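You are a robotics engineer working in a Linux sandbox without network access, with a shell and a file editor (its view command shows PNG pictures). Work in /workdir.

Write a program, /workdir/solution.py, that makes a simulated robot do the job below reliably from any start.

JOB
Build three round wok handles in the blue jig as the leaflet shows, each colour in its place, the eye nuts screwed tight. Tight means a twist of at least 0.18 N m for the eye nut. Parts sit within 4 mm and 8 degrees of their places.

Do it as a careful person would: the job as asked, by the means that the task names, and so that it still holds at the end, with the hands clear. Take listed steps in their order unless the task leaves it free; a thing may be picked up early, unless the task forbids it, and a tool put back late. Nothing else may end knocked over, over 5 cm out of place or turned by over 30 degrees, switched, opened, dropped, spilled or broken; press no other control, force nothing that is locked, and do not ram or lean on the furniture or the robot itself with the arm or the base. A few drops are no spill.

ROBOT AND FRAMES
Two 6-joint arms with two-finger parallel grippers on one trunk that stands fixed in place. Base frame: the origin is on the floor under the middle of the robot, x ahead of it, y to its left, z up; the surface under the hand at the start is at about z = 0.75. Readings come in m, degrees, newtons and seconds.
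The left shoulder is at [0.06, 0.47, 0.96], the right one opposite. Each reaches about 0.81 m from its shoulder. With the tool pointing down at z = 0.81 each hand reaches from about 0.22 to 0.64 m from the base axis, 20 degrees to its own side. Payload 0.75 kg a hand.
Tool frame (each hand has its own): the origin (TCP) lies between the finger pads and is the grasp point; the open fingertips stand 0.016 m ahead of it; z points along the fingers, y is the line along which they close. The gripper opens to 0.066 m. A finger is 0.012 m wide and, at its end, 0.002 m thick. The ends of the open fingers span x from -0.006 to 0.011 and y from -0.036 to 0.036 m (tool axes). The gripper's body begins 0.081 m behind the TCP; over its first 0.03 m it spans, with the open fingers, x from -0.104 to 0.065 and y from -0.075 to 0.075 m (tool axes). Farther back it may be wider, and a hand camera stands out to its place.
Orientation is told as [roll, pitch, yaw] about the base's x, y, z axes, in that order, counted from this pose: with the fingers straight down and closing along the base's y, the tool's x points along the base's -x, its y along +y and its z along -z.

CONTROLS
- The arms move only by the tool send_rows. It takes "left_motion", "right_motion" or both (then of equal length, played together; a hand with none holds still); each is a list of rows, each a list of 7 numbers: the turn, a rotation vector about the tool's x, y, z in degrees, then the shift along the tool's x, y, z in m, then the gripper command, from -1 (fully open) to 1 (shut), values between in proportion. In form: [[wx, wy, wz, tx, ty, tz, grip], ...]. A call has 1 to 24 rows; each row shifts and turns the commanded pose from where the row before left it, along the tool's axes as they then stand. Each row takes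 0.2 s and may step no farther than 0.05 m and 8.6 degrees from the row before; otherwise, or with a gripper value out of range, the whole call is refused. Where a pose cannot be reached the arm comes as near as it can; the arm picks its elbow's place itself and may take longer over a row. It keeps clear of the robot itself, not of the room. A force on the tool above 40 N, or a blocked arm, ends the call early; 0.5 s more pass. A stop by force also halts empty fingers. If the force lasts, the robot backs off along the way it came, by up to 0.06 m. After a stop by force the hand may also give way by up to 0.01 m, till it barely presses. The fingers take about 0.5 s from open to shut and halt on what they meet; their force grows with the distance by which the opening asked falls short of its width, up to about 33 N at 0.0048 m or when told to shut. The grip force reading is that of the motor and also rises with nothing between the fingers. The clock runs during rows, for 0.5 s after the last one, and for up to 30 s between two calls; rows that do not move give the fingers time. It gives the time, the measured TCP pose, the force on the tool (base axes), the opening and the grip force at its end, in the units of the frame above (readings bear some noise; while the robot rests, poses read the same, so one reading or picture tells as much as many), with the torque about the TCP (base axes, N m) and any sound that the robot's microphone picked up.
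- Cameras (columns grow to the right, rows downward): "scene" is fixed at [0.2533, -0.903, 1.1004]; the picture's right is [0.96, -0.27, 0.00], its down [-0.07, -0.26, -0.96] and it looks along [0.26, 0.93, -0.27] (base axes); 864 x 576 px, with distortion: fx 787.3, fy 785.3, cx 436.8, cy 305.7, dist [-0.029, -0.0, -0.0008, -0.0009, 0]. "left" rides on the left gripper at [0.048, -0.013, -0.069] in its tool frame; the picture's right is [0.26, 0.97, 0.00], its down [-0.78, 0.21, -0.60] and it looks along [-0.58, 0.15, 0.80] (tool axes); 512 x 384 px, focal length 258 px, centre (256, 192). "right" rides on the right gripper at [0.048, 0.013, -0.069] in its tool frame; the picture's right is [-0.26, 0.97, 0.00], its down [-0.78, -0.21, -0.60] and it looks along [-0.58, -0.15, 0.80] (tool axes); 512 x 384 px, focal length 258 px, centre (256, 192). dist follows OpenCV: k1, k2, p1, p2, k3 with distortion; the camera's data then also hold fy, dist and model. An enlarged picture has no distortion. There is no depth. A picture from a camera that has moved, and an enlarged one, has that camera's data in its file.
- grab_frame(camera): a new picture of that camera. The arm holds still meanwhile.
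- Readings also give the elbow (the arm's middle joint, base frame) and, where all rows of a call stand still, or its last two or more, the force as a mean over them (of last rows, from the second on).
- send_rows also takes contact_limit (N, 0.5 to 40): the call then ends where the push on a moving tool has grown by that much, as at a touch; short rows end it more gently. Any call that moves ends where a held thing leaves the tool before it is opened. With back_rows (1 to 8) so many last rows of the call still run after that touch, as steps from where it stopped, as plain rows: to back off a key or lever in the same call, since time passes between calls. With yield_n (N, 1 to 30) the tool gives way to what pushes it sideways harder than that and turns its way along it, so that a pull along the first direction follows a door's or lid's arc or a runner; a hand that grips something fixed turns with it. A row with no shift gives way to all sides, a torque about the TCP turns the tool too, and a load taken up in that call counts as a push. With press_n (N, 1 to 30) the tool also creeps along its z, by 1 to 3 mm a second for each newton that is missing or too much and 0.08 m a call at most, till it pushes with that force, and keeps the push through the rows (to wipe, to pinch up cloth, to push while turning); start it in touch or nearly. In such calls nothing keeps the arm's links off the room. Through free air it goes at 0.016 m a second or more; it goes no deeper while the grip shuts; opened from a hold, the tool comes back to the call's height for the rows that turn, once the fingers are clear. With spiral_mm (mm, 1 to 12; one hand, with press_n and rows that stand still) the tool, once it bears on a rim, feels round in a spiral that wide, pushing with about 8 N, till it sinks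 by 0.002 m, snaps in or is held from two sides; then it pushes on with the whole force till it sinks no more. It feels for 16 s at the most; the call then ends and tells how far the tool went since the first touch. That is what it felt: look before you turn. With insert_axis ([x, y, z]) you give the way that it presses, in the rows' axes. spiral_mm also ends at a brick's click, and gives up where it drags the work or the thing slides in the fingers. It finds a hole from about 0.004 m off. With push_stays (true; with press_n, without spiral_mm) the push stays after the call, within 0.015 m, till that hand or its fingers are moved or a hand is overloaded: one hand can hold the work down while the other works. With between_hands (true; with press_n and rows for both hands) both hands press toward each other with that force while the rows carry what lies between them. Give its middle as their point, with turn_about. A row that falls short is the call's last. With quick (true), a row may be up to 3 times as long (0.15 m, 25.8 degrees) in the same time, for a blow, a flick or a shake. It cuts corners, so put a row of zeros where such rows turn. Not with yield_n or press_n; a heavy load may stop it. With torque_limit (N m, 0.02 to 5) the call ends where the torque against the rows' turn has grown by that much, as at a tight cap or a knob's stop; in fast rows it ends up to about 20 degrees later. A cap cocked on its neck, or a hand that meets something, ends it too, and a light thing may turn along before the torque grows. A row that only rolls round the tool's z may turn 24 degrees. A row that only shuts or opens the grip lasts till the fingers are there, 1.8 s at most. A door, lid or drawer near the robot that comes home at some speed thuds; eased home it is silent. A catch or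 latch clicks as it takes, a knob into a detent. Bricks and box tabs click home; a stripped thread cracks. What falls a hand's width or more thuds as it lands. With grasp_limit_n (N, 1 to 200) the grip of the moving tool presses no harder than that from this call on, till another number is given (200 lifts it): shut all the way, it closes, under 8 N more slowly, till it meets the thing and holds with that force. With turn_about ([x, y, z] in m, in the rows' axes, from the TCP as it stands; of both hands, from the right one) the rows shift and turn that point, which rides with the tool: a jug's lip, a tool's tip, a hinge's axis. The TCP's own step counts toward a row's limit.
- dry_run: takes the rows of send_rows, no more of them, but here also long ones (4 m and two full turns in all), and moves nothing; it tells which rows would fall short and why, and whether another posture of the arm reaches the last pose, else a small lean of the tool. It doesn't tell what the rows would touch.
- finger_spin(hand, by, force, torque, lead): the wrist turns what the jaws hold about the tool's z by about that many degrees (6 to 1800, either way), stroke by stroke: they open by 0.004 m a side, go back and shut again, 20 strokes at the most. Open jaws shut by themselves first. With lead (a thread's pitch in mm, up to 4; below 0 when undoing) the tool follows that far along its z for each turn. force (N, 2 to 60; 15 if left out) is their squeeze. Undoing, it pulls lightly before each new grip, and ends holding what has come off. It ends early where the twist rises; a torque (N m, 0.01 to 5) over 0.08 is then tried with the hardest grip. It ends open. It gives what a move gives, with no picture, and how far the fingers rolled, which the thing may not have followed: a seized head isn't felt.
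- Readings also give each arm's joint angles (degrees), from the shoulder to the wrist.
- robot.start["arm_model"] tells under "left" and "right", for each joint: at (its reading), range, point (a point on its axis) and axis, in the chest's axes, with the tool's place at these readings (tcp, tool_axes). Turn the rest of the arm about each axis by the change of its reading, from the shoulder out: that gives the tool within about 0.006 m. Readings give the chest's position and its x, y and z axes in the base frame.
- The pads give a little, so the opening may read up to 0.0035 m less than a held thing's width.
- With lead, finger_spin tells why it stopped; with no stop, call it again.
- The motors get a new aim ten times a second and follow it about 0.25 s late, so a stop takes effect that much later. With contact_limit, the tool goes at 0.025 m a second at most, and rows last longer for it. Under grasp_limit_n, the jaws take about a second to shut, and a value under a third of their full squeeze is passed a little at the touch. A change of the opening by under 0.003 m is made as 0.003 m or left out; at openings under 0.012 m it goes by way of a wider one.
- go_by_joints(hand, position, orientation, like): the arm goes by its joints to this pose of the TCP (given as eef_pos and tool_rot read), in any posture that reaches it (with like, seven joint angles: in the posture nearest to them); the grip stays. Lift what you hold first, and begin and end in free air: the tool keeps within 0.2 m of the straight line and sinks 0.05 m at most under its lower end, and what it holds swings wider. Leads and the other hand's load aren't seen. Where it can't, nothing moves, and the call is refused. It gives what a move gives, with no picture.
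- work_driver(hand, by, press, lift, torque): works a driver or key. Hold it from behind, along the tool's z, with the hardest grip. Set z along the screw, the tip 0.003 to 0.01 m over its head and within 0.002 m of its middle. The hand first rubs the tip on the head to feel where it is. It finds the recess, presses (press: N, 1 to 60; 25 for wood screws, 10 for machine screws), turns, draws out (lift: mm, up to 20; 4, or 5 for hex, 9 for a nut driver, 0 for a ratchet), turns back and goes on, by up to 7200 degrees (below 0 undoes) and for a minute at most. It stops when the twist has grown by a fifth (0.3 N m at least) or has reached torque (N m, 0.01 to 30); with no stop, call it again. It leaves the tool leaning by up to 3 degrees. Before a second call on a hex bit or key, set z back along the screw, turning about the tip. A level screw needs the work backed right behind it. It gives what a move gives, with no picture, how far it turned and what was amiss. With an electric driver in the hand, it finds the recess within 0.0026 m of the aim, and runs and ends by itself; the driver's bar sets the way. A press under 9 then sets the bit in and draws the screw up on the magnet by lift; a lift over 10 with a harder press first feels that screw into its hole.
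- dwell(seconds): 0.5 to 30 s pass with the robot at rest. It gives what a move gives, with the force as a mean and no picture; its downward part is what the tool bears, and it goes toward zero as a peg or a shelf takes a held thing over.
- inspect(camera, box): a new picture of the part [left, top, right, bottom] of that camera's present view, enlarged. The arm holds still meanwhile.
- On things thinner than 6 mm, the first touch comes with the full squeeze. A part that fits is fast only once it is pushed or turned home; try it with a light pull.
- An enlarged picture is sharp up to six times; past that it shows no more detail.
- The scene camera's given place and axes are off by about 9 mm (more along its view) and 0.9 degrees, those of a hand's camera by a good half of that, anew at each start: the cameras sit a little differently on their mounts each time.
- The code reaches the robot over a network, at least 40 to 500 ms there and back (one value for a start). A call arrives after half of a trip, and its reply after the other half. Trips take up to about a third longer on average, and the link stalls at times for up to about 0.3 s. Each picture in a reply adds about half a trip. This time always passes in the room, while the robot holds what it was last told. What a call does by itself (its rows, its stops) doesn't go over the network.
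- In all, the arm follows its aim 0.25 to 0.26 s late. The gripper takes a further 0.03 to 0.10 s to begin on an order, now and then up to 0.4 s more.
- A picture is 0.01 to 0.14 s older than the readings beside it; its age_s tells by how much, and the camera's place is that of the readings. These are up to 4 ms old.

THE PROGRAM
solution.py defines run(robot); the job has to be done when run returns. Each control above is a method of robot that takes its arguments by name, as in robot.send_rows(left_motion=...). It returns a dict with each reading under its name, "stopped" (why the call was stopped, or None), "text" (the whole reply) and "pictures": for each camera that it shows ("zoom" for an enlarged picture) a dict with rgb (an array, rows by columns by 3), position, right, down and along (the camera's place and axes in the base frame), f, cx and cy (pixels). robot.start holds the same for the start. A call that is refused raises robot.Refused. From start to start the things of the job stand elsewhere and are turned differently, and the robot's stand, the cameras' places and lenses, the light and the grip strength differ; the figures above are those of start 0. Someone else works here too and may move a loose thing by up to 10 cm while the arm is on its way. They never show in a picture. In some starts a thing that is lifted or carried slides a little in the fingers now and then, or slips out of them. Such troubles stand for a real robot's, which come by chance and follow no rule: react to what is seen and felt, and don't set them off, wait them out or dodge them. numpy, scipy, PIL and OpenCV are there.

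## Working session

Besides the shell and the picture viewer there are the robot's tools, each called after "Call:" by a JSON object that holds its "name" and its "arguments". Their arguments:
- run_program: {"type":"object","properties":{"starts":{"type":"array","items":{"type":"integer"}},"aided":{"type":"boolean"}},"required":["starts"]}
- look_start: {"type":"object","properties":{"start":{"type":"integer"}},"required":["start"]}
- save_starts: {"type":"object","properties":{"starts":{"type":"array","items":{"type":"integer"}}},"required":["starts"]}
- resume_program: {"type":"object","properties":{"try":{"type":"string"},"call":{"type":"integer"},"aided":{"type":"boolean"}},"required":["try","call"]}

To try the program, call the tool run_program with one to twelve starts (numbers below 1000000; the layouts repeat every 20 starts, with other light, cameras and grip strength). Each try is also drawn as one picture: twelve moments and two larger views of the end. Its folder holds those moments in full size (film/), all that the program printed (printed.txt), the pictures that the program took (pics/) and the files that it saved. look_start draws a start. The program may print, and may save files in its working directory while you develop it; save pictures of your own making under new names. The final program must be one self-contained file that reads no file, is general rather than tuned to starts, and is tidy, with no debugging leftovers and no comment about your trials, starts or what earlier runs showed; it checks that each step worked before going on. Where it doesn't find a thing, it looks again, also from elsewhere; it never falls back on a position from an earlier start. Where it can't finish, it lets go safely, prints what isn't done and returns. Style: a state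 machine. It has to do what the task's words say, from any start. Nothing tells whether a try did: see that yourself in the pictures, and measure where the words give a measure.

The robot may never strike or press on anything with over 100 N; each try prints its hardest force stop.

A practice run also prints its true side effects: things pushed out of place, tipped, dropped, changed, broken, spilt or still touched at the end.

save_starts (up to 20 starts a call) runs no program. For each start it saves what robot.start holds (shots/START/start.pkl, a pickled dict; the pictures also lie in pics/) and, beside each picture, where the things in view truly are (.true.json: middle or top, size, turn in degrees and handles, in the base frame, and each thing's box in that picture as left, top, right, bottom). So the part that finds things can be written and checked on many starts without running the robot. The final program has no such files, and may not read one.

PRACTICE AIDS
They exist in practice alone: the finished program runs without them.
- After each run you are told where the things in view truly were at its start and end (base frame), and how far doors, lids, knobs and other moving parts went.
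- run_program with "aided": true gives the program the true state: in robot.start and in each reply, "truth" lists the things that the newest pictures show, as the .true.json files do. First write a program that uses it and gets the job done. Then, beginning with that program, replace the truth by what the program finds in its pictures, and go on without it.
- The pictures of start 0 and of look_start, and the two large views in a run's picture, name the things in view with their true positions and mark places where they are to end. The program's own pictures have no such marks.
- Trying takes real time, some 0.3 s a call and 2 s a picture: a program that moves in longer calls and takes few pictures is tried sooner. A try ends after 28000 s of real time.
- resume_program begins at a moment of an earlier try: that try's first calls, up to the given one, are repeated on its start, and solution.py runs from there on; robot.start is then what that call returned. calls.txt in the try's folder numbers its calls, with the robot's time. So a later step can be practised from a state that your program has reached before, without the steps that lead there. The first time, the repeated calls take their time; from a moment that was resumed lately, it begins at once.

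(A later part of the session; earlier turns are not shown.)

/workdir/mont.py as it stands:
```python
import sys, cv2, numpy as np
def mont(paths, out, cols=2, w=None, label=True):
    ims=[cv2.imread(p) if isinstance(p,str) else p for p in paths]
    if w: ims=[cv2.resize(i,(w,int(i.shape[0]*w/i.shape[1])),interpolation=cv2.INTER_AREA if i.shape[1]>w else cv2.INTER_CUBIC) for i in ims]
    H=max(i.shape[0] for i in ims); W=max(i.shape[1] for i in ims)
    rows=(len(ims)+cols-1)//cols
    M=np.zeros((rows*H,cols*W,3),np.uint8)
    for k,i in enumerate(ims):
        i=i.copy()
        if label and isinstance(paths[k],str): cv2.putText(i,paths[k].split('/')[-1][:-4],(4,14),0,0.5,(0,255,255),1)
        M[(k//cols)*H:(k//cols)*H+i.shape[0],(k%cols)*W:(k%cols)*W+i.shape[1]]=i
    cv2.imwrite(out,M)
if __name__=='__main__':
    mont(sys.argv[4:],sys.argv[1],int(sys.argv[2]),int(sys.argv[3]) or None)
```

View /workdir/runs/038_start170/film.png

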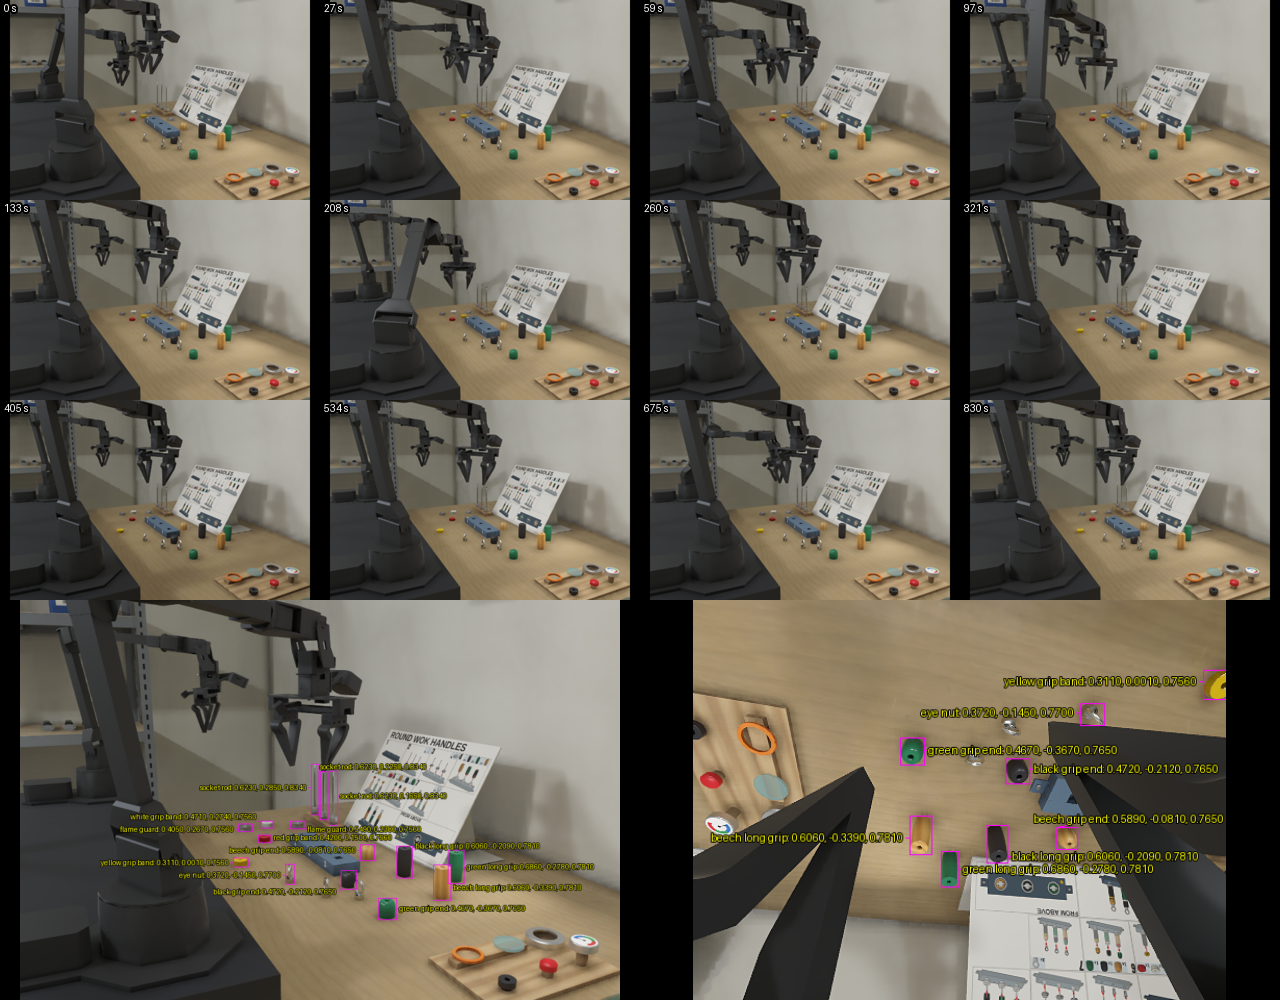

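View /workdir/v/a.png

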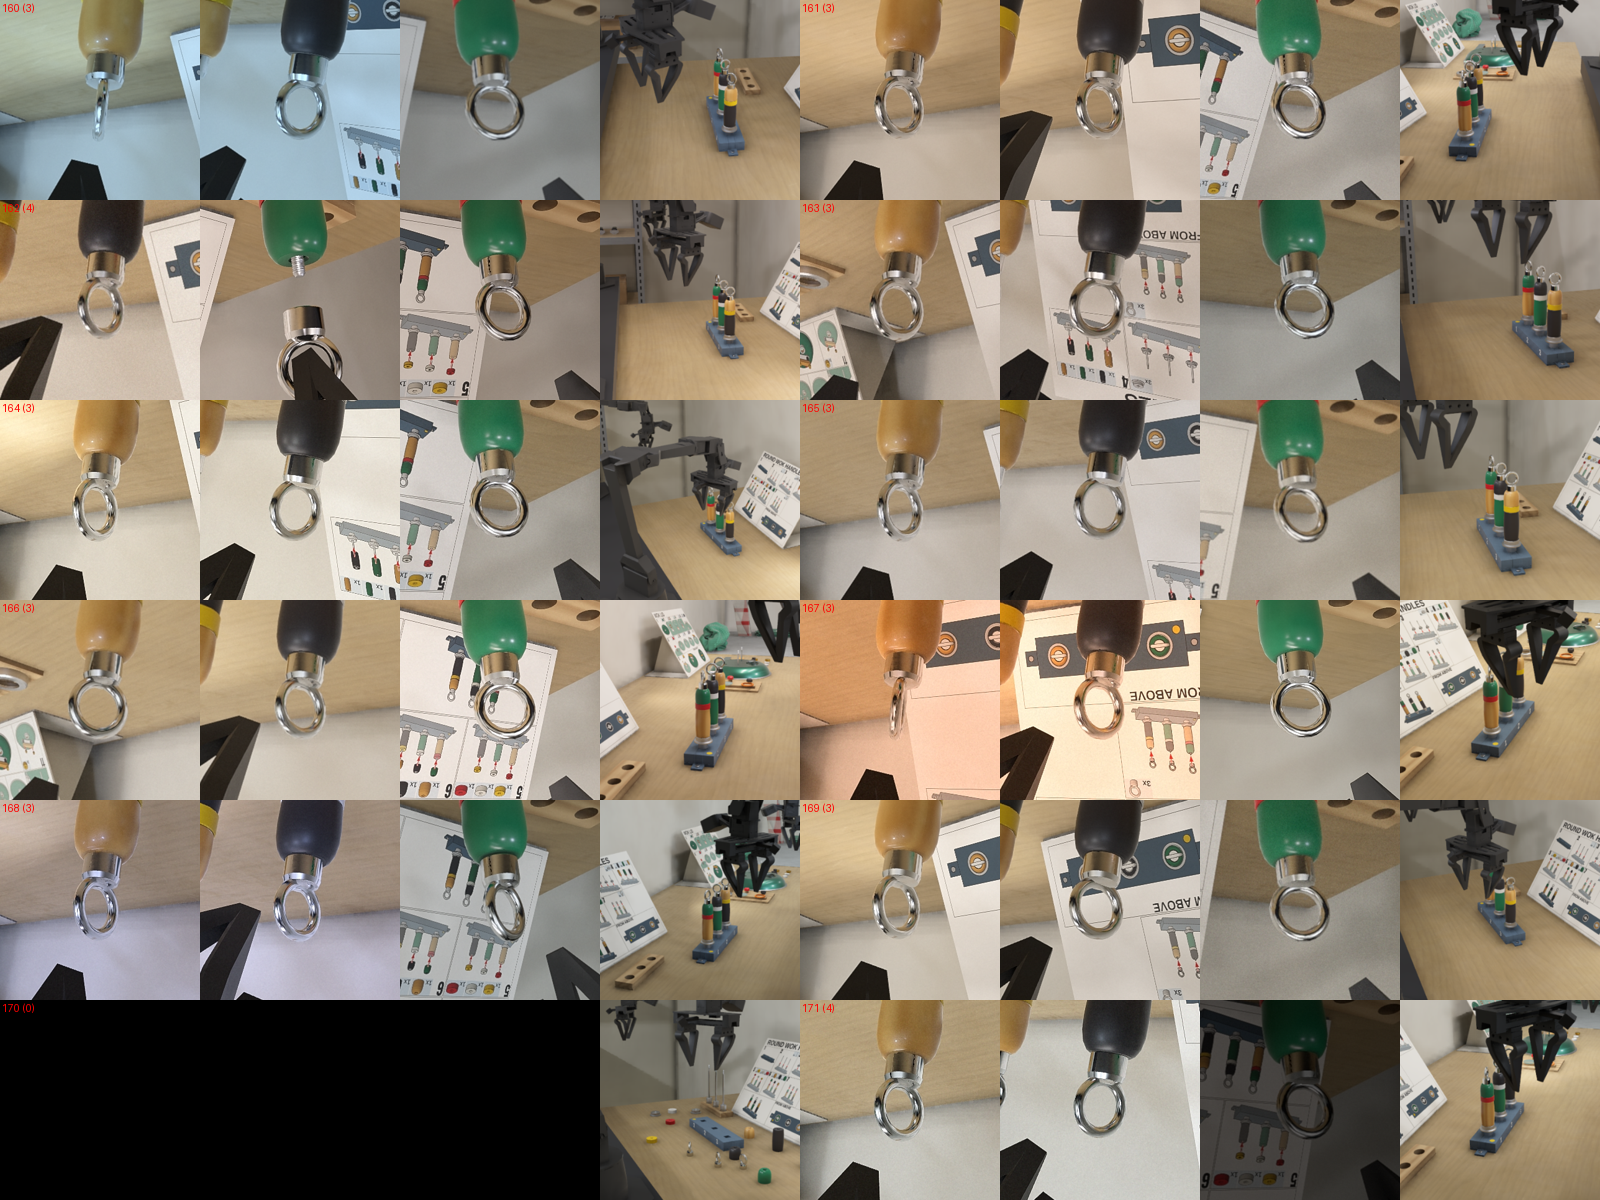

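```bash
cd /workdir && awk 'NR>=60 && NR<=140' runs/038_start170/calls.txt | awk '{printf "%s:%s:%s ", $1,$2,substr($4,1,4)}'; echo; ls runs/038_start170/pics | grep png | sed -n 25,70p | tr '\n' ' '
```

```text
60:118.8:send 61:119.0:grab 62:123.5:send 63:123.7:grab 64:124.1:grab 65:128.6:send 66:128.8:grab 67:132.7:send 68:137.3:send 69:137.5:grab 70:137.9:grab 71:142.4:send 72:142.7:grab 73:143.1:grab 74:147.6:send 75:147.8:grab 76:182.1:send 77:183.4:send 78:183.7:insp 79:186.2:send 80:188.0:send 81:189.7:send 82:191.3:send 83:193.6:send 84:193.9:insp 85:196.9:send 86:198.2:send 87:203.0:send 88:207.8:send 89:208.1:grab 90:212.1:send 91:212.3:grab 92:217.4:send 93:219.0:send 94:223.4:send 95:223.6:grab 96:227.6:send 97:227.8:grab 98:231.9:send 99:232.2:grab 100:241.4:send 101:242.8:send 102:243.0:insp 103:244.8:send 104:249.3:send 105:254.4:send 106:254.7:grab 107:259.8:send 108:261.1:send 109:265.1:send 110:265.4:grab 111:269.3:send 112:269.5:grab 113:273.4:send 114:273.6:grab 115:282.2:send 116:283.5:send 117:283.8:insp 118:286.2:send 119:287.9:send 120:289.7:send 121:291.2:send 122:293.8:send 123:294.0:insp 124:300.0:send 125:301.4:send 126:303.1:send 127:304.9:send 128:305.1:insp 129:307.1:send 130:310.0:send 131:311.8:send 132:313.5:send 133:315.9:send 134:321.3:send 135:326.2:send 136:326.4:grab 137:330.3:send 138:330.6:grab 139:335.7:send 140:337.5:send 
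058_right.png 060_right.png 063_right.png 065_right.png 068_right.png 070_right.png 073_right.png 074_right.png 076_right.png 079_right.png 080_right.png 082_right.png 086_left.png 087_left.png 090_left.png 091_left.png 093_left.png 097_zoom.png 104_zoom.png 110_right.png 112_right.png 117_left.png 119_left.png 122_left.png 125_zoom.png 130_right.png 135_left.png 137_left.png 139_left.png 143_zoom.png 150_zoom.png 155_zoom.png 165_right.png 167_right.png 172_left.png 174_left.png 176_left.png 181_zoom.png 185_right.png 188_right.png 192_left.png 194_left.png 196_left.png 200_right.png 202_right.png 205_left.png 
```

```bash
cd /workdir && P=runs/038_start170/pics; ls $P | grep png | sed -n 71,130p | tr '\n' ' '; python3 mont.py v/a.png 4 400 $P/097_zoom.png $P/104_zoom.png $P/110_right.png $P/117_left.png $P/119_left.png $P/125_zoom.png $P/172_left.png $P/174_left.png $P/181_zoom.png $P/192_left.png $P/194_left.png $P/196_left.png; grep -vE '^\s*(say|note)\(' src/h_bench.py
```

```text
208_left.png 210_left.png 213_right.png 215_right.png 219_left.png 221_left.png 223_left.png 228_zoom.png 232_right.png 234_right.png 239_left.png 241_left.png 243_left.png 246_right.png 248_right.png 252_left.png 254_left.png 256_left.png 260_zoom.png 265_right.png 267_right.png 271_left.png 273_left.png 275_left.png 280_zoom.png 284_right.png 286_right.png 290_left.png 293_left.png 295_left.png 298_right.png 300_right.png 303_left.png 305_left.png 308_left.png 311_right.png 313_right.png 316_left.png 318_left.png 320_left.png 324_right.png 326_right.png 329_left.png 331_left.png 333_left.png 338_zoom.png 342_right.png 344_right.png 348_left.png 350_left.png 352_left.png 356_right.png 358_right.png 361_left.png 363_left.png 365_left.png # ----------------------------------------------------------------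 the bench

# One carry of a part: with which arm and grip, to which pose, and to which of the jig's places (None: the table).
Move = namedtuple("Move", "cost arm part grip target place")
Post = namedtuple("Post", "cost arm pose")
NO_MOVE, RELAY_COST = Move(np.inf, *[None] * 5), 8


def cheapest(moves):
    return min(moves, key=lambda move: move.cost, default=NO_MOVE)


def all_ways(kind):
    """The ways to take a fallen part: the hand's lean and its swing from the part's axis, in degrees."""
    return list(product((-30, -15, 0, 15, 30, 42), range(0, 360, 15 if kind is GUARDS else 180)))


def steep_ways(kind):
    """The ways to take a fallen part that let the hand stand it up."""
    if kind is GUARDS:
        return [(-46, swing) for swing in range(0, 360, 15)]
    return [(sign * lean, swing) for lean in (43, 46, 49) for sign, swing in ((-1, 0), (1, 180))]


class Bench:
    """What is known of the jig, the parts and the hands, and the ways to move and look among them."""
    HOVER, LIFT, HEADROOM = 13 * MM, 40 * MM, 0.95
    TIPPING, TIPPING_HEIGHT = 64 * DEG, 44 * MM

    def __init__(self, robot):
        self.robot = robot
        self.arms = [Arm(robot, side) for side in ("left", "right")]
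        self.parts = [Part(kind, colour) for kind in LEAFLET for colour in kind.colours]
        self.jig, self.fixtures, self.views, self.rounds = None, np.zeros((0, 3)), [], 0
        self.move, self.in_hand = NO_MOVE, None

    # ---- where things are

    def other(self, arm):
        return self.arms[arm is self.arms[0]]

    def nearest(self, point):
        return min(self.arms, key=lambda arm: level_distance(arm.shoulder, point))

    def seat(self, kind, place):
        return moved(self.jig @ frame(JIG.mouth(place)), UP * (JIG.floor - JIG.height + kind.seat))

    def entry(self, kind, place):
        """Where the foot of a part meets the pocket or the rod's tip."""
        return apply(self.jig, JIG.mouth(place)) if kind is RODS else apply(self.seat(RODS, place), UP * ROD.height)

    def seated(self, kind, place):
        return next((part for part in self.parts if part.kind is kind and part.place == place), None)

    def missing(self):
        return [part for part in self.parts if part.pose is None]

    def obstacles(self, but=None):
        return np.vstack([self.fixtures] + [part.skin() for part in self.parts if part is not but and part.pose is not None])

    def hand(self, arm):
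        loaded = self.in_hand is not None and arm is self.move.arm
        return Hand(arm, arm.width, apply(self.in_hand, self.move.part.kind.shape.skin[::3]) if loaded else None)

    def surroundings(self, arm):
        other = self.other(arm)
        return np.vstack([self.obstacles(None if self.in_hand is None else self.move.part), self.hand(other).skin(other.pose)])

    def tiles(self, middle, reach):
        """The middles of the bare table's tiles that are within reach of a point and of an arm."""
        tiles = np.array(list(product(np.arange(0.22, 0.8, TILE), np.arange(-0.6, 0.5, TILE), [TABLE])))
        under_jig = (abs(apply(inverse(self.jig), tiles)[:, :2]) < (JIG.half_x - TILE / 3, JIG.half_y - TILE / 3)).all(1)
        next_door = level_distance(tiles[:, None] + (0, TILE / 2, 0), self.jig[:3, 3] + NEXT_WORKPLACE).min(1) < 11 * MM
        reachable = np.min([level_distance(tiles, arm.shoulder) for arm in self.arms], axis=0) < 0.79
        return tiles[reachable & ~under_jig & ~next_door & (level_distance(tiles, middle) < reach)]

    # ---- getting about

    def check_hold(self):
        if self.in_hand is not None:
            _, arm, part, grip, _, _ = self.move
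            part.pose = arm.pose @ self.in_hand
            if not grip.girth - min(5 * MM, 0.7 * grip.girth) < arm.width < grip.girth + 3 * MM:
                self.in_hand = None
                raise Trouble("the %s is not in the fingers" % part)

    def travel(self, arm, goal):
        """Takes a hand to the goal around everything else. The joints' friction can feign a push, so a stop is tried again."""
        for pace in (0.04, 0.02, 0.01):
            if alike(arm.pose, goal, 15 * MM, 5 * DEG):
                return
            arm.go(*route(arm, self.hand(arm), goal, self.surroundings(arm)), pace=pace)
            self.check_hold()
        if not alike(arm.pose, goal, 25 * MM, 10 * DEG):
            raise Trouble("the %s arm is stopped on its way" % arm.side)

    def park(self, arm):
        side = np.sign(arm.shoulder[1])
        self.travel(arm, frame((0.33, side * 0.33, 1.03), hand_axes(-side * 25 * DEG, 0)))

    def posts(self, arm, point, slant, more_obstacles=()):
        """Free poses from which a hand's camera has a close view of the point, the best one for each direction."""
        hand, obstacles, posts = Hand(arm, arm.OPENING), np.vstack([self.surroundings(arm), *more_obstacles]), []
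        screens = self.obstacles()
        screens = screens[(level_distance(screens, point) > 0.03) & (screens[:, 2] > point[2] + 3 * MM)] - point
        for swing in np.arange(-60, 61, 15) * DEG:
            ways = product(np.array([0, 7, 14]) * DEG, (0.24, 0.28, 0.32, 0.38))
            for cost, extra, distance in sorted((extra + 4 * distance, extra, distance) for extra, distance in ways):
                pose = arm.viewing(point, hand_axes(arm.bearing(point) + swing, slant + extra), distance, -6 * DEG)
                if hand.clearance(pose, obstacles) > 25 * MM and arm.can_take(pose, stretch=arm.EASY_STRETCH):
                    ray = unit((pose @ arm.mount)[:3, 3] - point)
                    screened = (np.linalg.norm(np.cross(screens, ray), axis=1) < 14 * MM) & (screens @ ray > 0)
                    posts.append(Post(cost + 0.6 * abs(swing) + 3 * screened.any(), arm, pose))
                    break
        return sorted(posts, key=lambda post: post.cost)

    def crossed_posts(self, pairs, point, choice):
        """One of the best of these pairs of posts, by how handy they are and how squarely their views of the point cross."""
        def cost(pair):
            first, second = (unit((point - (post.pose @ post.arm.mount)[:3, 3]) * (1, 1, 0)) for post in pair)
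            return pair[0].cost + pair[1].cost + 3 * (first @ second) ** 2

        best = sorted(pairs, key=cost)[:3]
        return list(best[choice % len(best)])

    def watch(self, post, point):
        """An enlarged picture of the point from a post."""
        holder = self.other(post.arm)
        post.arm.set_jaws(post.arm.OPENING)
        self.travel(post.arm, post.pose)
        view = post.arm.look(point, np.clip(np.linalg.norm((post.pose @ post.arm.mount)[:3, 3] - point) / 0.075, 3, 5))
        view.leave_out_fingers(holder.pose, holder.width)
        return view

    def glance(self, arm, point, swing, lean, distance):
        """Adds a picture of the point from high above, taken from the free pose that is nearest to the one asked for."""
        hand, obstacles = Hand(arm, arm.OPENING), self.surroundings(arm)
        changes = product(np.arange(0, 0.19, 0.03), np.arange(0, 41, 5) * DEG)
        for farther, extra in sorted(changes, key=lambda change: 4 * change[0] + change[1]):
            pose = arm.viewing(point, hand_axes(arm.bearing(point) + swing, lean + extra), distance + farther, 16 * DEG)
            if (pose[2, 3] > self.HEADROOM and hand.clearance(pose, obstacles) > 25 * MM
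                    and arm.can_take(pose, 20 * DEG, arm.EASY_STRETCH)):
                arm.set_jaws(arm.OPENING)
                self.travel(arm, pose)
                self.views.append(arm.look())
                return

    def look_around(self):
        """Adds pictures of the whole bench, from other angles in each round."""
        spots = (0.34, 0.38), (0.5, 0.38), (0.66, 0.36), (0.66, 0.2), (0.5, 0.2), (0.34, 0.26), (0.34, 0.12), (0.38, 0), (0.62, 0.03)
        for arm in self.arms:
            self.park(self.other(arm))
            for k, (x, y) in enumerate(spots):
                swing = (-1) ** (k + self.rounds) * (15 + 7 * self.rounds % 20) * DEG
                self.glance(arm, np.array([x, np.sign(arm.shoulder[1]) * y - 0.06, TABLE]), swing, -10 * DEG, 0.33)
        self.rounds += 1

    # ---- choosing a move

    def best_move(self, arm, part, target, place, more_obstacles=(), cramped=False):
        """The least awkward way for that arm to bring the part to the target."""
        kind, held, best = part.kind, held_in_cramped_room(part.kind) if cramped else part.kind, NO_MOVE
        if max(level_distance(arm.shoulder, pose[:3, 3]) for pose in (part.pose, target)) > 0.79:
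            return best
        hand, obstacles = Hand(arm, held.opening), np.vstack([self.obstacles(part), *more_obstacles])
        foot = target[:3, 3] if place is None or kind is RODS else self.entry(kind, place) - UP * 12 * MM
        swings = np.arange(-105, 106, 15) * DEG
        if kind is NUTS:
            azimuths = part.yaw + np.array([0, np.pi]) + cramped * np.pi / 2
        else:
            azimuths = arm.bearing(part.foot) + (np.r_[swings, swings + 7.5 * DEG] if cramped else swings)
        keyed = place is not None if kind is RODS else place is None and kind is NUTS

        def cost(point, azimuth, lean, rise, drop=0.0):
            grip = grip_pose(held, point, azimuth, lean)
            total = strain(arm, hand, [grip, backed_off(grip, STAND_OFF / 2), moved(grip, UP * rise)], obstacles)
            return total + ((drop - descent(arm, hand, grip, obstacles, drop, 15 * MM)) / 0.06) ** 2 if total < best.cost else total

        for lean in np.arange(kind.leans[0], kind.leans[3] + 1e-6, 4 * DEG):
            least = ((lean - kind.leans[1]) / (12 * DEG)) ** 2 + 10 * (lean > kind.leans[2] + DEG) + 6 * cramped
            if least > best.cost:
                continue
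            if keyed:
                turns = yaw_of(target) - part.yaw + np.arange(0, 2 * np.pi, kind.shape.period)
                endings = [min((cost(foot, azimuth + by, lean, 35 * MM), azimuth + by) for by in turns) for azimuth in azimuths]
            else:
                lasts = arm.bearing(foot) + (swings[8:10] if kind is NUTS else swings[3:-3] if place is not None else swings[1:-1])
                endings = [min((cost(foot, last, lean, 25 * MM, foot[2] - target[2, 3]), last) for last in lasts)] * len(azimuths)
            for azimuth, (ending, last) in zip(azimuths, endings):
                total = least + ending
                total += cost(part.foot, azimuth, lean, self.LIFT) if total < best.cost else 0
                if total < best.cost:
                    grip = Grip(inverse(part.pose) @ grip_pose(held, part.foot, azimuth, lean), held.opening, held.girth)
                    best = Move(total, arm, part, grip, upright(target[:3, 3], part.yaw + last - azimuth), place)
        return best

    def free_spots(self, part, arms, distance=0.42):
        """Points on the table with room around them, about that far from the shoulders of these arms, the best first."""
        obstacles = self.obstacles(part)
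        spots = [np.array([x, y, TABLE]) for x in np.arange(0.31, 0.44, 0.02) for y in self.jig[1, 3] + np.arange(-0.37, 0.36, 0.02)]
        spots.sort(key=lambda spot: 0.3 * max(abs(level_distance(spot, arm.shoulder) - distance) for arm in arms)
                   - min(level_distance(obstacles, spot).min(), 0.075))
        return spots[:6]

    def stations(self, part, arms):
        """Poses in which a part can wait on the table for any of these arms."""
        return [upright(spot, np.mean([arm.bearing(spot) % np.pi for arm in arms])) for spot in self.free_spots(part, arms)]

    def any_move(self, part, target, place):
        """The best move of the part to the target, by either arm and with either grip."""
        return cheapest(self.best_move(arm, part, target, place, cramped=cramped) for arm in self.arms for cramped in (False, True))

    def early_move(self):
        """A move that fetches a part from where the growing handles would bar the way to it, if there is such a part."""
        for part in self.parts:
            if part.kind is not RODS and part.foot[0] > self.jig[0, 3]:
                steps = [kind for kind in LEAFLET if kind.seat <= part.kind.seat]
                handles = [apply(self.seat(kind, place), kind.shape.skin) for kind in steps for place in range(3)]
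                move = self.best_move(self.nearest(part.foot), part, self.stations(part, [self.nearest(part.foot)])[0], None)
                if move.cost > RELAY_COST:
                    move = cheapest([move, self.any_move(part, self.stations(part, self.arms)[0], None)])
                if move.cost < np.inf and move.cost + 3 < self.best_move(move.arm, part, move.target, None, handles).cost:
                    return move
        return NO_MOVE

    def clearing_move(self, part):
        """A move that takes away a standing neighbour of the part."""
        standing = [other for other in self.parts if other.kind is not RODS and other.place is None and not is_fallen(other.pose)]
        return cheapest(self.any_move(other, self.stations(other, self.arms)[0], None)
                        for other in standing if other is not part and level_distance(other.middle, part.middle) < 0.08)

    def followed_by(self, first, choose_second):
        """The move, with the cost added of the one that must follow it."""
        part, pose = first.part, first.part.pose
        part.pose = first.target
        second = choose_second()
        part.pose = pose
        return first._replace(cost=first.cost + RELAY_COST + second.cost)

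    def next_move(self, part, place, spare_pockets):
        """The first move on the part's easiest way to its place: straight there, or to where the other arm takes over."""
        goal = self.seat(part.kind, place)
        best = cheapest(self.best_move(arm, part, goal, place) for arm in self.arms)
        if part.kind is RODS:
            stations = [(self.seat(RODS, pocket), pocket) for pocket in spare_pockets]
        else:
            stations = [(station, None) for station in self.stations(part, self.arms)]
        for station in stations if best.cost > RELAY_COST else ():
            first = self.best_move(self.nearest(part.foot), part, *station)
            if first.cost > 2 * RELAY_COST:
                first = self.any_move(part, *station)
            if first.cost + RELAY_COST < best.cost:
                best = cheapest([best, self.followed_by(first, lambda: self.best_move(self.nearest(goal[:3, 3]), part, goal, place))])
        return best

    # ---- choosing a move for a part that has fallen over or slid

    def takes(self, arm, part, pose, ways):
        """The grips, each with its cost, by which the arm can take the part where it lies in that pose."""
        repose, obstacles = part.kind.repose, self.obstacles(part)
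        waist, azimuth, opening = apply(pose, UP * repose.waist), yaw_of(pose) - np.pi / 2, repose.girth + 13 * MM
        hand = Hand(arm, opening)
        for lean, swing in ways:
            tool = pinch(waist, TABLE + 0.5 * MM, 6 * MM, azimuth + swing * DEG, lean * DEG)
            cost = strain(arm, hand, [tool, moved(tool, UP * self.LIFT), backed_off(tool, STAND_OFF)], obstacles)
            if cost < np.inf:
                yield cost + abs(lean) / 60, Grip(inverse(pose) @ tool, opening, repose.girth)

    def standing_room(self, arm, part, grip):
        """Poses in which the arm might stand the part on the table.

        No hand can turn a guard right over, so one that is held upside down is let go where it tips onto its flange."""
        spots = [spot for distance in (0.42, 0.52, 0.62) for spot in self.free_spots(part, [arm], distance)[::3]]
        poses = [upright(spot, yaw) for spot in spots for yaw in np.arange(0, 2 * np.pi, 15 * DEG)]
        if part.kind is GUARDS and grip.pose[2, 2] > 0:
            tippings = [frame(UP * self.TIPPING_HEIGHT, turn(grip.pose[:3, 1] * way * self.TIPPING)) for way in (-1, 1)]
            return [pose @ tipping for pose in poses for tipping in tippings]
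        return poses

    def lying_room(self, arm, part, grip):
        """Poses in which the arm might lay the part on the table: if there are any, those from which it can stand it up."""
        swings = np.radians(range(-180, 180, 30) if part.kind is GUARDS else range(-60, 61, 30))
        spots = self.free_spots(part, [arm], 0.38)[::5]
        poses = [lying(part.kind, spot, arm.bearing(spot) + swing) for spot in spots for swing in swings]
        return [pose for pose in poses if any(cost < RELAY_COST for cost, _ in self.takes(arm, part, pose, steep_ways(part.kind)))] or poses

    def put_down(self, arm, part, grip, room):
        """The best of the moves that put the part, held with that grip, down in one of the poses that room gives."""
        hand, obstacles, moves = Hand(arm, grip.opening), self.obstacles(part), []
        for target in room(arm, part, grip):
            tool = target @ grip.pose
            cost = strain(arm, hand, [tool, moved(tool, UP * 25 * MM), backed_off(tool, STAND_OFF)], obstacles)
            if cost < np.inf and level_distance(apply(target, part.kind.shape.skin[::7])[:, None], obstacles).min() > 15 * MM:
                moves.append(Move(cost, arm, part, grip, target, None))
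        return cheapest(moves)

    def shift_fallen(self, part, ways, room):
        """The best move of a fallen part, taken in one of these ways, into that room."""
        moves = []
        for arm in self.arms:
            for cost, grip in sorted(self.takes(arm, part, part.pose, ways), key=lambda take: take[0])[:4]:
                move = self.put_down(arm, part, grip, room)
                moves.append(move._replace(cost=move.cost + cost))
        return cheapest(moves)

    def righting_move(self, part):
        """The move that stands a fallen part up, or that first lays it where this is easier."""
        def stand_up():
            return self.shift_fallen(part, steep_ways(part.kind), self.standing_room)

        best = stand_up()
        if part.kind.repose.reversible:
            pose, part.pose = part.pose, part.pose @ frame(UP * part.kind.shape.height, turn((0, np.pi, 0)))
            other = stand_up()
            best, part.pose = (other, part.pose) if other.cost < best.cost else (best, pose)
        if best.cost > 2 * RELAY_COST:
            first = self.shift_fallen(part, all_ways(part.kind), self.lying_room)
            if first.cost < np.inf:
                best = cheapest([best, self.followed_by(first, stand_up)])
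        return best
```

View /workdir/v/a.png

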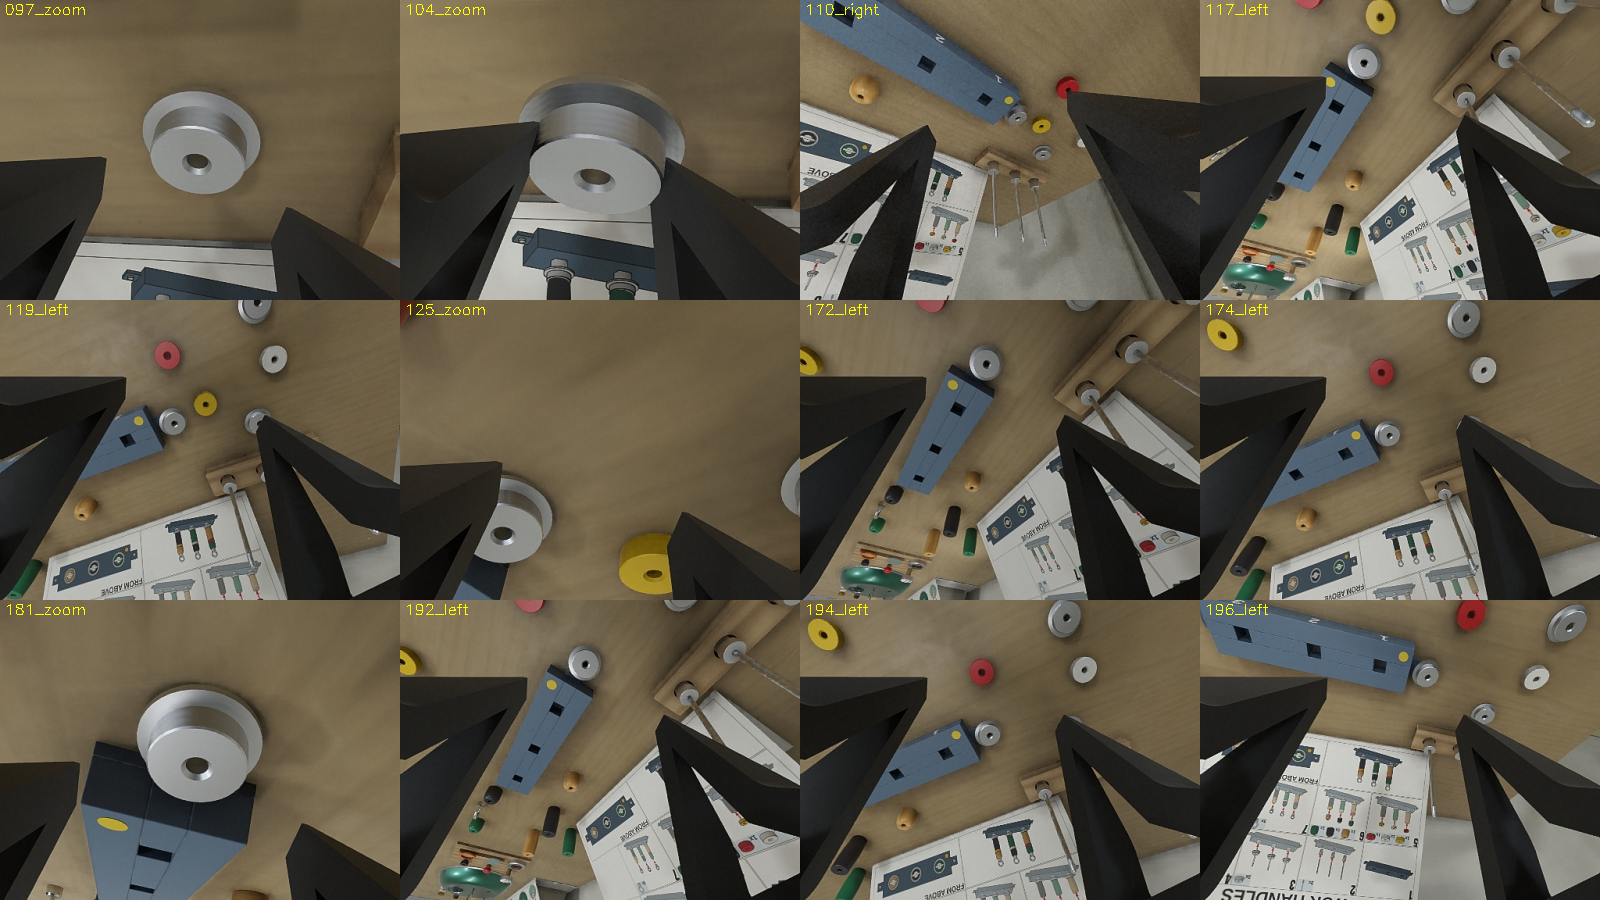

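```bash
cd /workdir && cat src/f_room.py src/g_find.py | grep -vE '^\s*(say|note)\('
```

```text
# ---------------------------------------------------------------- the parts, and the room between them

# seat: height of the foot in a finished handle; tips: height of the fingertips in a grip; reach: how far the
# fingertips pass the axis; opening: of the jaws before a grip; girth: what they hold; leeway: of the aim at the
# entry; leans: of the hand (from, best, to, at need); plain: the least support that makes a sighting plain; colours: by
# place in the jig, from the yellow dot on; repose: how it lies when it has fallen over.
Kind = namedtuple("Kind", "name shape seat tips reach opening girth leeway leans plain colours repose")
# slope: of the axis; height: of the foot's middle; waist: where along the axis it is taken; girth: what the jaws
# hold there; reversible: whether its two ends are alike.
Repose = namedtuple("Repose", "slope height waist girth reversible")
# pose: of the tool, in the part's frame.
Grip = namedtuple("Grip", "pose opening girth")


def part_kind(name, shape, sizes, leans, plain, colours, repose):
    repose = Repose(repose[0] * DEG, *np.array(repose[1:]) * MM, shape in (LONG, BAND))
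    return Kind(name, shape, *np.array(sizes) * MM, np.array(leans) * DEG, plain, colours, repose)


RODS = part_kind("socket rod", ROD, (0, 88, 8, 24, 6, 0.8), (14, 24, 46, 54), 0.47, ("steel",) * 3, (-3.7, 13.2, 58, 6))
GUARDS = part_kind("flame guard", GUARD, (35, 4.5, 3, 43, 31.4, 1), (10, 22, 46, 54), 0.48, ("steel",) * 3, (-90, 12, 1.1, 40))
LONGS = part_kind("long grip", LONG, (47, 26, 7, 45, 31.4, 1), (10, 22, 54, 66), 0.42, ("beech", "green", "black"), (0, 15.7, 33, 31.4))
BANDS = part_kind("grip band", BAND, (109, 2.5, 3, 43, 31.4, 1), (10, 22, 46, 54), 0.46, ("red", "white", "yellow"), (0, 15.7, 9, 31.4))
ENDS = part_kind("grip end", END, (121, 4.5, 5, 45, 31.4, 1), (10, 22, 46, 54), 0.38, ("green", "black", "beech"), (-2, 16, 14, 31.4))
NUTS = part_kind("eye nut", NUT, (151, 18.5, 6.4, 30, 5, 0.8), (8, 10, 28, 28), 0.37, ("chrome",) * 3, (-14, 11.3, 25.5, 29))
LEAFLET = [RODS, GUARDS, LONGS, BANDS, ENDS, NUTS]
RACK_FLOOR, STAND_OFF = 4 * MM, 50 * MM
# The room, counted from the jig, that belongs to the job on its right.
NEXT_WORKPLACE = np.array(list(product(np.arange(-0.08, 0.19, 0.015), np.arange(-0.65, -0.49, 0.015), (0.015, 0.035))))


class Part:
    """A part as last seen; it has no pose while it is missing. Its place is the jig's pocket that it is in or over, if any."""

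    def __init__(self, kind, colour):
        self.kind, self.colour, self.pose, self.place = kind, colour, None, None

    def __str__(self):
        return "%s %s" % (self.colour, self.kind.name)

    @property
    def foot(self):
        return self.pose[:3, 3]

    @property
    def yaw(self):
        return yaw_of(self.pose)

    @property
    def middle(self):
        return middle_of(self.kind.shape, self.pose)

    def skin(self):
        return apply(self.pose, self.kind.shape.skin)


def middle_of(shape, pose):
    return apply(pose, UP * shape.middle_height)


def is_fallen(pose):
    return pose[2, 2] < 0.7


def upright(foot, yaw):
    return frame(foot, turn(UP * yaw))


def lying(kind, spot, azimuth):
    """The pose of a fallen part with its middle over the spot and its top toward the azimuth."""
    axes = turn(UP * (azimuth + np.pi / 2)) @ turn((np.pi / 2 - kind.repose.slope, 0, 0))
    return frame(spot + UP * kind.repose.height - axes[:, 2] * (1, 1, 0) * kind.shape.middle_height, axes)


def pinch(point, floor, reach, azimuth, lean):
    """The tool's pose that has the fingertips that far past a point, or above it if they would get below the floor."""
    axes = hand_axes(azimuth, lean)
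    height = max(point[2], floor + 4.9 * MM * abs(np.sin(lean)) + reach * np.cos(lean))
    return frame((*point[:2], height) - axes @ (3.4 * MM, 0, 15.7 * MM - reach), axes)


def grip_pose(kind, foot, azimuth, lean):
    """The tool's pose for a grip on an upright part."""
    return pinch(foot, foot[2] + kind.tips, kind.reach, azimuth, lean)


def held_in_cramped_room(kind):
    """The kind with the grip for where room is short: across a nut's ring, or else higher up and with the jaws less wide."""
    if kind is NUTS:
        return kind._replace(opening=kind.repose.girth + 14 * MM, girth=kind.repose.girth)
    return kind._replace(tips=max(kind.tips, 0.45 * kind.shape.height), opening=kind.opening - 5 * MM)


def backed_off(pose, distance):
    return pose @ frame((0, 0, -distance))


class Hand:
    """The room that a hand and its load take up, as convex lumps in the tool's frame."""
    RAIL, HOUSING, WRIST = [(-19, 22), (-75, 75), (-100, -67)], [(-104, -20), (-24, 24), (-136, -100)], [(-34, 32), (-32, 32), (-230, -95)]

    def __init__(self, arm, width, load=None):
        camera = [(15, 66), arm.told_mount[1, 3] / MM + np.array([-19, 19]), (-100, -62)]
        body = [np.array(list(product(*spans))) * MM for spans in (self.RAIL, self.HOUSING, self.WRIST, camera)]
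        loads = [] if load is None else [load]
        self.lumps, self.aloft = body + Fingers(width).both(Fingers.BULK), np.vstack(body + loads)
        self.faces = [np.unique(ConvexHull(lump).equations.round(6), axis=0) for lump in self.lumps + loads]

    def skin(self, pose):
        return apply(pose, np.vstack([(lump[:, None] + lump).reshape(-1, 3) / 2 for lump in self.lumps]))

    def clearance(self, pose, obstacles):
        near = apply(inverse(pose), obstacles[np.linalg.norm(obstacles - pose[:3, 3], axis=1) < 0.26])
        gaps = [(near @ faces[:, :3].T + faces[:, 3]).max(1).min(initial=1) for faces in self.faces]
        return min(gaps + [apply(pose, self.aloft)[:, 2].min() - TABLE])


def descent(arm, hand, pose, obstacles, wanted, step):
    """How much of the wanted way straight down is free for the hand, and leaves its wrist bent enough to back off."""
    depth = 0
    while depth + step < wanted and hand.clearance(moved(pose, -UP * (depth + step)), obstacles) > 9 * MM:
        depth += step
    while depth > 0 and not arm.can_take(backed_off(moved(pose, -UP * depth), STAND_OFF), 7 * DEG):
        depth = max(0, depth - 15 * MM)
    return depth


def strain(arm, hand, poses, obstacles):
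    """How awkward these poses are for an arm; infinite if it cannot take them or they touch something."""
    stretch, twist = max(arm.stretch(pose) for pose in poses), wrapped(jaw_heading(poses[0]) - arm.bearing(poses[0][:3, 3]))
    if stretch > arm.FULL_STRETCH or abs(twist) > 125 * DEG:
        return np.inf
    gap = min(hand.clearance(pose, obstacles) for pose in poses)
    if gap < MM or not all(arm.can_take(pose) for pose in (poses[0], poses[-1])):
        return np.inf
    excesses = 3.5 - gap / (4 * MM), 6 - gap / (0.5 * MM), (stretch - 0.55) / 0.012, (stretch - 0.582) / 0.003, abs(twist) / (50 * DEG)
    return sum(max(0, excess) ** 2 for excess in excesses)


def raised(arm, pose, height, back=0.0):
    """The pose at that height or above, drawn back toward the shoulder as far as asked and as the reach needs."""
    inward = -heading(arm.bearing(pose[:3, 3]))
    pose = moved(pose, UP * max(0, height - pose[2, 3]) + inward * back)
    return moved(pose, inward * 1.2 * max(0, arm.stretch(pose) - 0.57))


def passing(way):
    for a, b in zip(way, way[1:]):
        for share in np.linspace(0, 1, steps_needed(a, b, 12 * MM, 5 * DEG) + 1):
            yield between(a, b, share)


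def ways_to(arm, goal):
    """Ways up, across and down to the goal, the shortest first. Then the same with the wrist turning the way its stops allow."""
    start, first, last = arm.pose, arm.joints + arm.offsets, arm.posture(goal)
    ways = [[start, raised(arm, start, height, back), raised(arm, goal, height, ahead), goal]
            for height in np.arange(0.8, 1.11, 0.05) for back in (0, 0.1) for ahead in (0, 0.1)]
    ways.sort(key=lambda way: sum(np.linalg.norm(a[:3, 3] - b[:3, 3]) for a, b in zip(way, way[1:])))
    yield from ways
    turns = [(share, arm.chain(first + share * (last - first))[:3, :3]) for share in (1 / 3, 2 / 3)]
    for _, up, over, _ in ways if abs(last - first)[5] > 90 * DEG else ():
        yield [start, up, *(frame(between(up, over, share)[:3, 3], axes) for share, axes in turns), over, goal]


def route(arm, hand, goal, obstacles, margin=22 * MM):
    """Poses that lead the hand to the goal with the most room, up to the margin, and by the shortest such way."""
    ends = [(pose[:3, 3], hand.clearance(pose, obstacles) - 2 * MM) for pose in (arm.pose, goal)]

    def lack(pose):
        wanted = min([margin] + [gap + 0.2 * np.linalg.norm(pose[:3, 3] - point) for point, gap in ends])
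        return wanted - hand.clearance(pose, obstacles)

    best = (np.inf, None)
    for way in ways_to(arm, goal) if arm.stretch(goal) < arm.FULL_STRETCH + 4 * MM else ():
        worst, poses = 0, []
        for pose in passing(way):
            worst, poses = max(worst, lack(pose)), poses + [pose]
            if worst >= best[0]:
                break
        if worst < best[0] and all(arm.can_take(pose, 8 * DEG) for pose in way[1:-1]) and arm.can_pass(poses):
            best = worst, way
        if best[0] == 0:
            break
    if best[0] > margin:
        raise Trouble("there is no free way for the %s hand" % arm.side)
    return [b for a, b in zip(best[1], best[1][1:]) if b is goal or abs(difference(a, b)).max() > 2 * MM]


# ---------------------------------------------------------------- finding the parts

TILE, GRID = 40 * MM, 2.5 * MM
# How much lighter, redder and bluer than the table the top of a part looks.
TINTS = {"steel": (0.25, -0.14, 0.28), "chrome": (0, 0, 0), "white": (0.55, -0.14, 0.28), "black": (-0.65, -0.1, 0.28),
         "red": (-0.42, 1.2, 0.33), "yellow": (-0.06, 0, -1.2), "green": (-0.36, -0.85, -0.03), "beech": (0.18, 0.05, -0.17)}


def best_views(views, point, count):
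    """The nearest views that have the point well in sight; none if it is only seen from afar."""
    def distance(view):
        return np.linalg.norm(view.camera[:3, 3] - point)

    around = point + np.vstack([corners(15 * MM, 15 * MM, UP * 15 * MM), np.zeros(3)])
    showing = sorted((view for view in views if view.shows(view.pixels(around)).all()), key=distance)
    return showing[:count] if showing and distance(showing[0]) < 0.52 else []


def votes(views, shape, pose, shifts):
    """How well the views agree that the shape has this pose, for each of these shifts of it."""
    scores = []
    for view in views:
        to_camera = inverse(view.camera)
        points, _, normals = contour(Sight(view, shape, to_camera @ pose), 5)
        pixels = view.project(apply(to_camera, apply(pose, points) + shifts[:, None]))
        u, v = np.clip(pixels.round().astype(int), 0, np.subtract(view.free.shape[::-1], 1)).T
        if len(points) > 7:
            scores.append(view.edge_maps()[direction_bins(normals)[:, None], v, u].mean(0) / 255)
    return np.sum(scores, axis=0) / (len(scores) + 0.5) if scores else np.zeros(len(shifts))


def standing_stances(kind):
    """The poses in which a part may stand at the origin."""
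    return [upright(UP * RACK_FLOOR * (kind is RODS), yaw) for yaw in (np.arange(0, np.pi, np.pi / 6) if kind is NUTS else [0])]


def lying_stances(kind):
    """The poses in which a part may lie at the origin."""
    azimuths = np.arange(0, np.pi if kind.repose.reversible else 2 * np.pi, 5 * MM / max(kind.shape.height / 2, 0.02))
    return [lying(kind, np.zeros(3), azimuth) for azimuth in ([0] if kind is GUARDS else azimuths)]


def likely_poses(views, shape, stances, tiles):
    """The poses that the pictures' edges suggest for a shape that rests in one of these stances, the best first."""
    steps = np.arange(-TILE / 2, TILE / 2, GRID) + GRID / 2
    shifts, found = np.array(list(product(steps, steps, [0]))), []
    for tile in tiles:
        near = best_views(views, tile, 4)
        scores = np.array([votes(near, shape, moved(stance, tile), shifts) for stance in stances])
        stance, shift = np.unravel_index(scores.argmax(), scores.shape)
        if scores.max() > 0.4:
            found.append((scores.max(), moved(stances[stance], tile + shifts[shift])))
    poses = [pose for _, pose in sorted(found, key=lambda entry: -entry[0])]
    return [pose for k, pose in enumerate(poses) if all(level_distance(pose[:3, 3], p[:3, 3]) > 0.02 for p in poses[:k])][:20]


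def shifted_on_table(shape, pose, step):
    """The pose with the shape's middle shifted by a step's first three values, and turned about the upright by the last."""
    middle = middle_of(shape, pose)
    return upright(middle + step[:3], step[3]) @ moved(pose, -middle)


def resting(view, shape, guess, reach, by_size=False):
    """The step from the guess to where one picture shows a resting shape, and the support for that.

    Its distance is told by the table's height or, in a close picture, by its size."""
    tilt, spin = (5 * DEG, 1e-5) if is_fallen(guess) else (0.3 * DEG, 10 * DEG if shape is NUT else 1e-5)
    expected, eye = middle_of(shape, guess), view.camera[:3, 3]
    found = [sighting(view, shape, moved(guess, unit(expected - eye) * depth * MM), reach, tilt, spin, (10 if by_size else 2) * MM)
             for depth in ((0, -8, 8, -16, 16) if by_size else (0,))]
    pose, support = max(found, key=lambda entry: entry[1])
    middle, leeway = middle_of(shape, pose), 6 * MM * by_size
    height = np.clip(middle[2], expected[2] - leeway, expected[2] + leeway)
    return np.r_[eye + (middle - eye) * (height - eye[2]) / (middle - eye)[2] - expected, difference(guess, pose)[5]], support


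def spun_sighting(view, shape, guess, reach, spins):
    """The best sighting of a shape that may be turned about its axis by about one of these angles; the first is the likeliest."""
    found = [sighting(view, shape, guess @ upright((0, 0, 0), spin * DEG), reach, 2 * DEG, 4 * DEG if shape.period else 1e-5)
             for spin in spins]
    return max(found, key=lambda entry: entry[1] + 0.03 * (entry is found[0]))


def colour_mismatch(view, part, pose):
    """Near 0 if the picture shows the part's colour at this pose, and 1 or more if it shows another."""
    shape, middle = part.kind.shape, middle_of(part.kind.shape, pose)
    if abs(pose[2, 2]) < 0.7:
        own = view.colour_at(circle(5 * MM, middle + UP * shape.radius, 2 * MM)[0])
    else:
        own = view.colour_at(apply(pose, circle(8.5 * MM, UP * shape.height * (pose[2, 2] > 0), 2 * MM)[0]))
    around = view.colour_at(np.vstack([circle(radius, (*middle[:2], TABLE), 5 * MM)[0] for radius in (0.03, 0.045, 0.06)]))
    red, green, blue = np.log(own / around)
    tint = np.array(TINTS[part.colour])
    mismatch = np.linalg.norm(tint - ((red + green + blue) / 3, red - green, blue - green)) / (0.2 + 0.3 * np.linalg.norm(tint))
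    return 0 if shape is ROD or shape is NUT and is_fallen(pose) or np.isnan(mismatch) else mismatch


def examine(views, shape, guess):
    """The pose and support that these views together give to a shape that rests near the guess."""
    steps, supports = zip(*[resting(view, shape, guess, 3 * MM) for view in views])
    step = np.average(steps, axis=0, weights=np.square(supports) + 1e-9)
    return shifted_on_table(shape, guess, step), np.sum(supports) / (len(views) + 0.3)


def find_parts(views, parts, tiles, fallen_too):
    """Gives a pose to each of the parts that has none yet and that the views show on these tiles of the table."""
    options = []
    for kind in LEAFLET:
        missing, guesses = [part for part in parts if part.kind is kind and part.pose is None], []
        if missing:
            guesses += likely_poses(views, kind.shape, standing_stances(kind), tiles)
        if missing and fallen_too:
            guesses += likely_poses(views, kind.shape, lying_stances(kind), tiles)
        for guess in guesses:
            if near := best_views(views, guess[:3, 3], 5):
                pose, support = examine(near, kind.shape, guess)
                options += [(support - 0.1 * np.median([colour_mismatch(view, part, pose) for view in near]) ** 2, part, pose)
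                            for part in missing]
    for merit, part, pose in sorted(options, key=lambda option: -option[0]):
        taken = [other.middle for other in parts if other.pose is not None]
        free = all(level_distance(middle, middle_of(part.kind.shape, pose)) > 0.025 for middle in taken)
        if merit > part.kind.plain and part.pose is None and free:
            part.pose = pose


def in_fingers(view, shape, guess):
    """The pose in the tool's frame of a held shape, which may have slid or swung from the guess, and its support."""
    mount, pads = view.arm.mount, np.array([3, 0, 8]) * MM
    doubt = [3 * MM, 0.5 * MM, 3 * MM, 1 * DEG, 2.5 * DEG, 1 * DEG, 2 * DEG if shape is NUT else 1e-5]

    def sight(pose):
        return Sight(view, shape, inverse(mount) @ pose)

    def shifted(pose):
        return moved(pose, mount[:3, :3] @ best_shift(sight(pose), 5 * MM) * (1, 0, 1))

    def promise(pose):
        _, pixels, normals = contour(sight(pose))
        u, v = pixels.round().astype(int).T
        return np.sum(view.edge_maps()[direction_bins(normals), v, u] / 255 - 0.25)

    def fitted(start):
        """The fitted pose, its support, and its evidence: that grows with the length of outline that is borne out."""
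        def pose(values):
            return nudge(values) @ start @ frame(axes=turn(UP * values[6]))

        fit = fit_edges(lambda values: [sight(pose(values))], doubt, reaches=(5, 4, 3, 2, 1.5, 1.2, 1))
        support = np.nan_to_num(fit.support[0])
        return pose(fit.values), support, (support - 0.15) * len(contour(sight(pose(fit.values)))[0])

    pose, support, evidence = fitted(shifted(guess))
    if support < 0.65:
        slides = np.arange(0, shape.height - apply(inverse(guess), pads)[2] + 6 * MM, 6 * MM)
        slid = [shifted(frame(pads, turn((0, swing * DEG, 0))) @ moved(guess @ frame(-UP * slide), -pads))
                for slide in slides for swing in (0, 10, -10, 20, -20, 32, -32)]
        deeper = [shifted(moved(guess, mount[:3, 2] * (depth, 0, depth))) for depth in (-5 * MM, 5 * MM)]
        other = max(map(fitted, sorted(slid, key=promise)[-4:] + deeper), key=lambda entry: entry[2])
        if other[1] > support + 0.15 and other[2] > 1.25 * evidence:
            return other[:2]
    return pose, support
```

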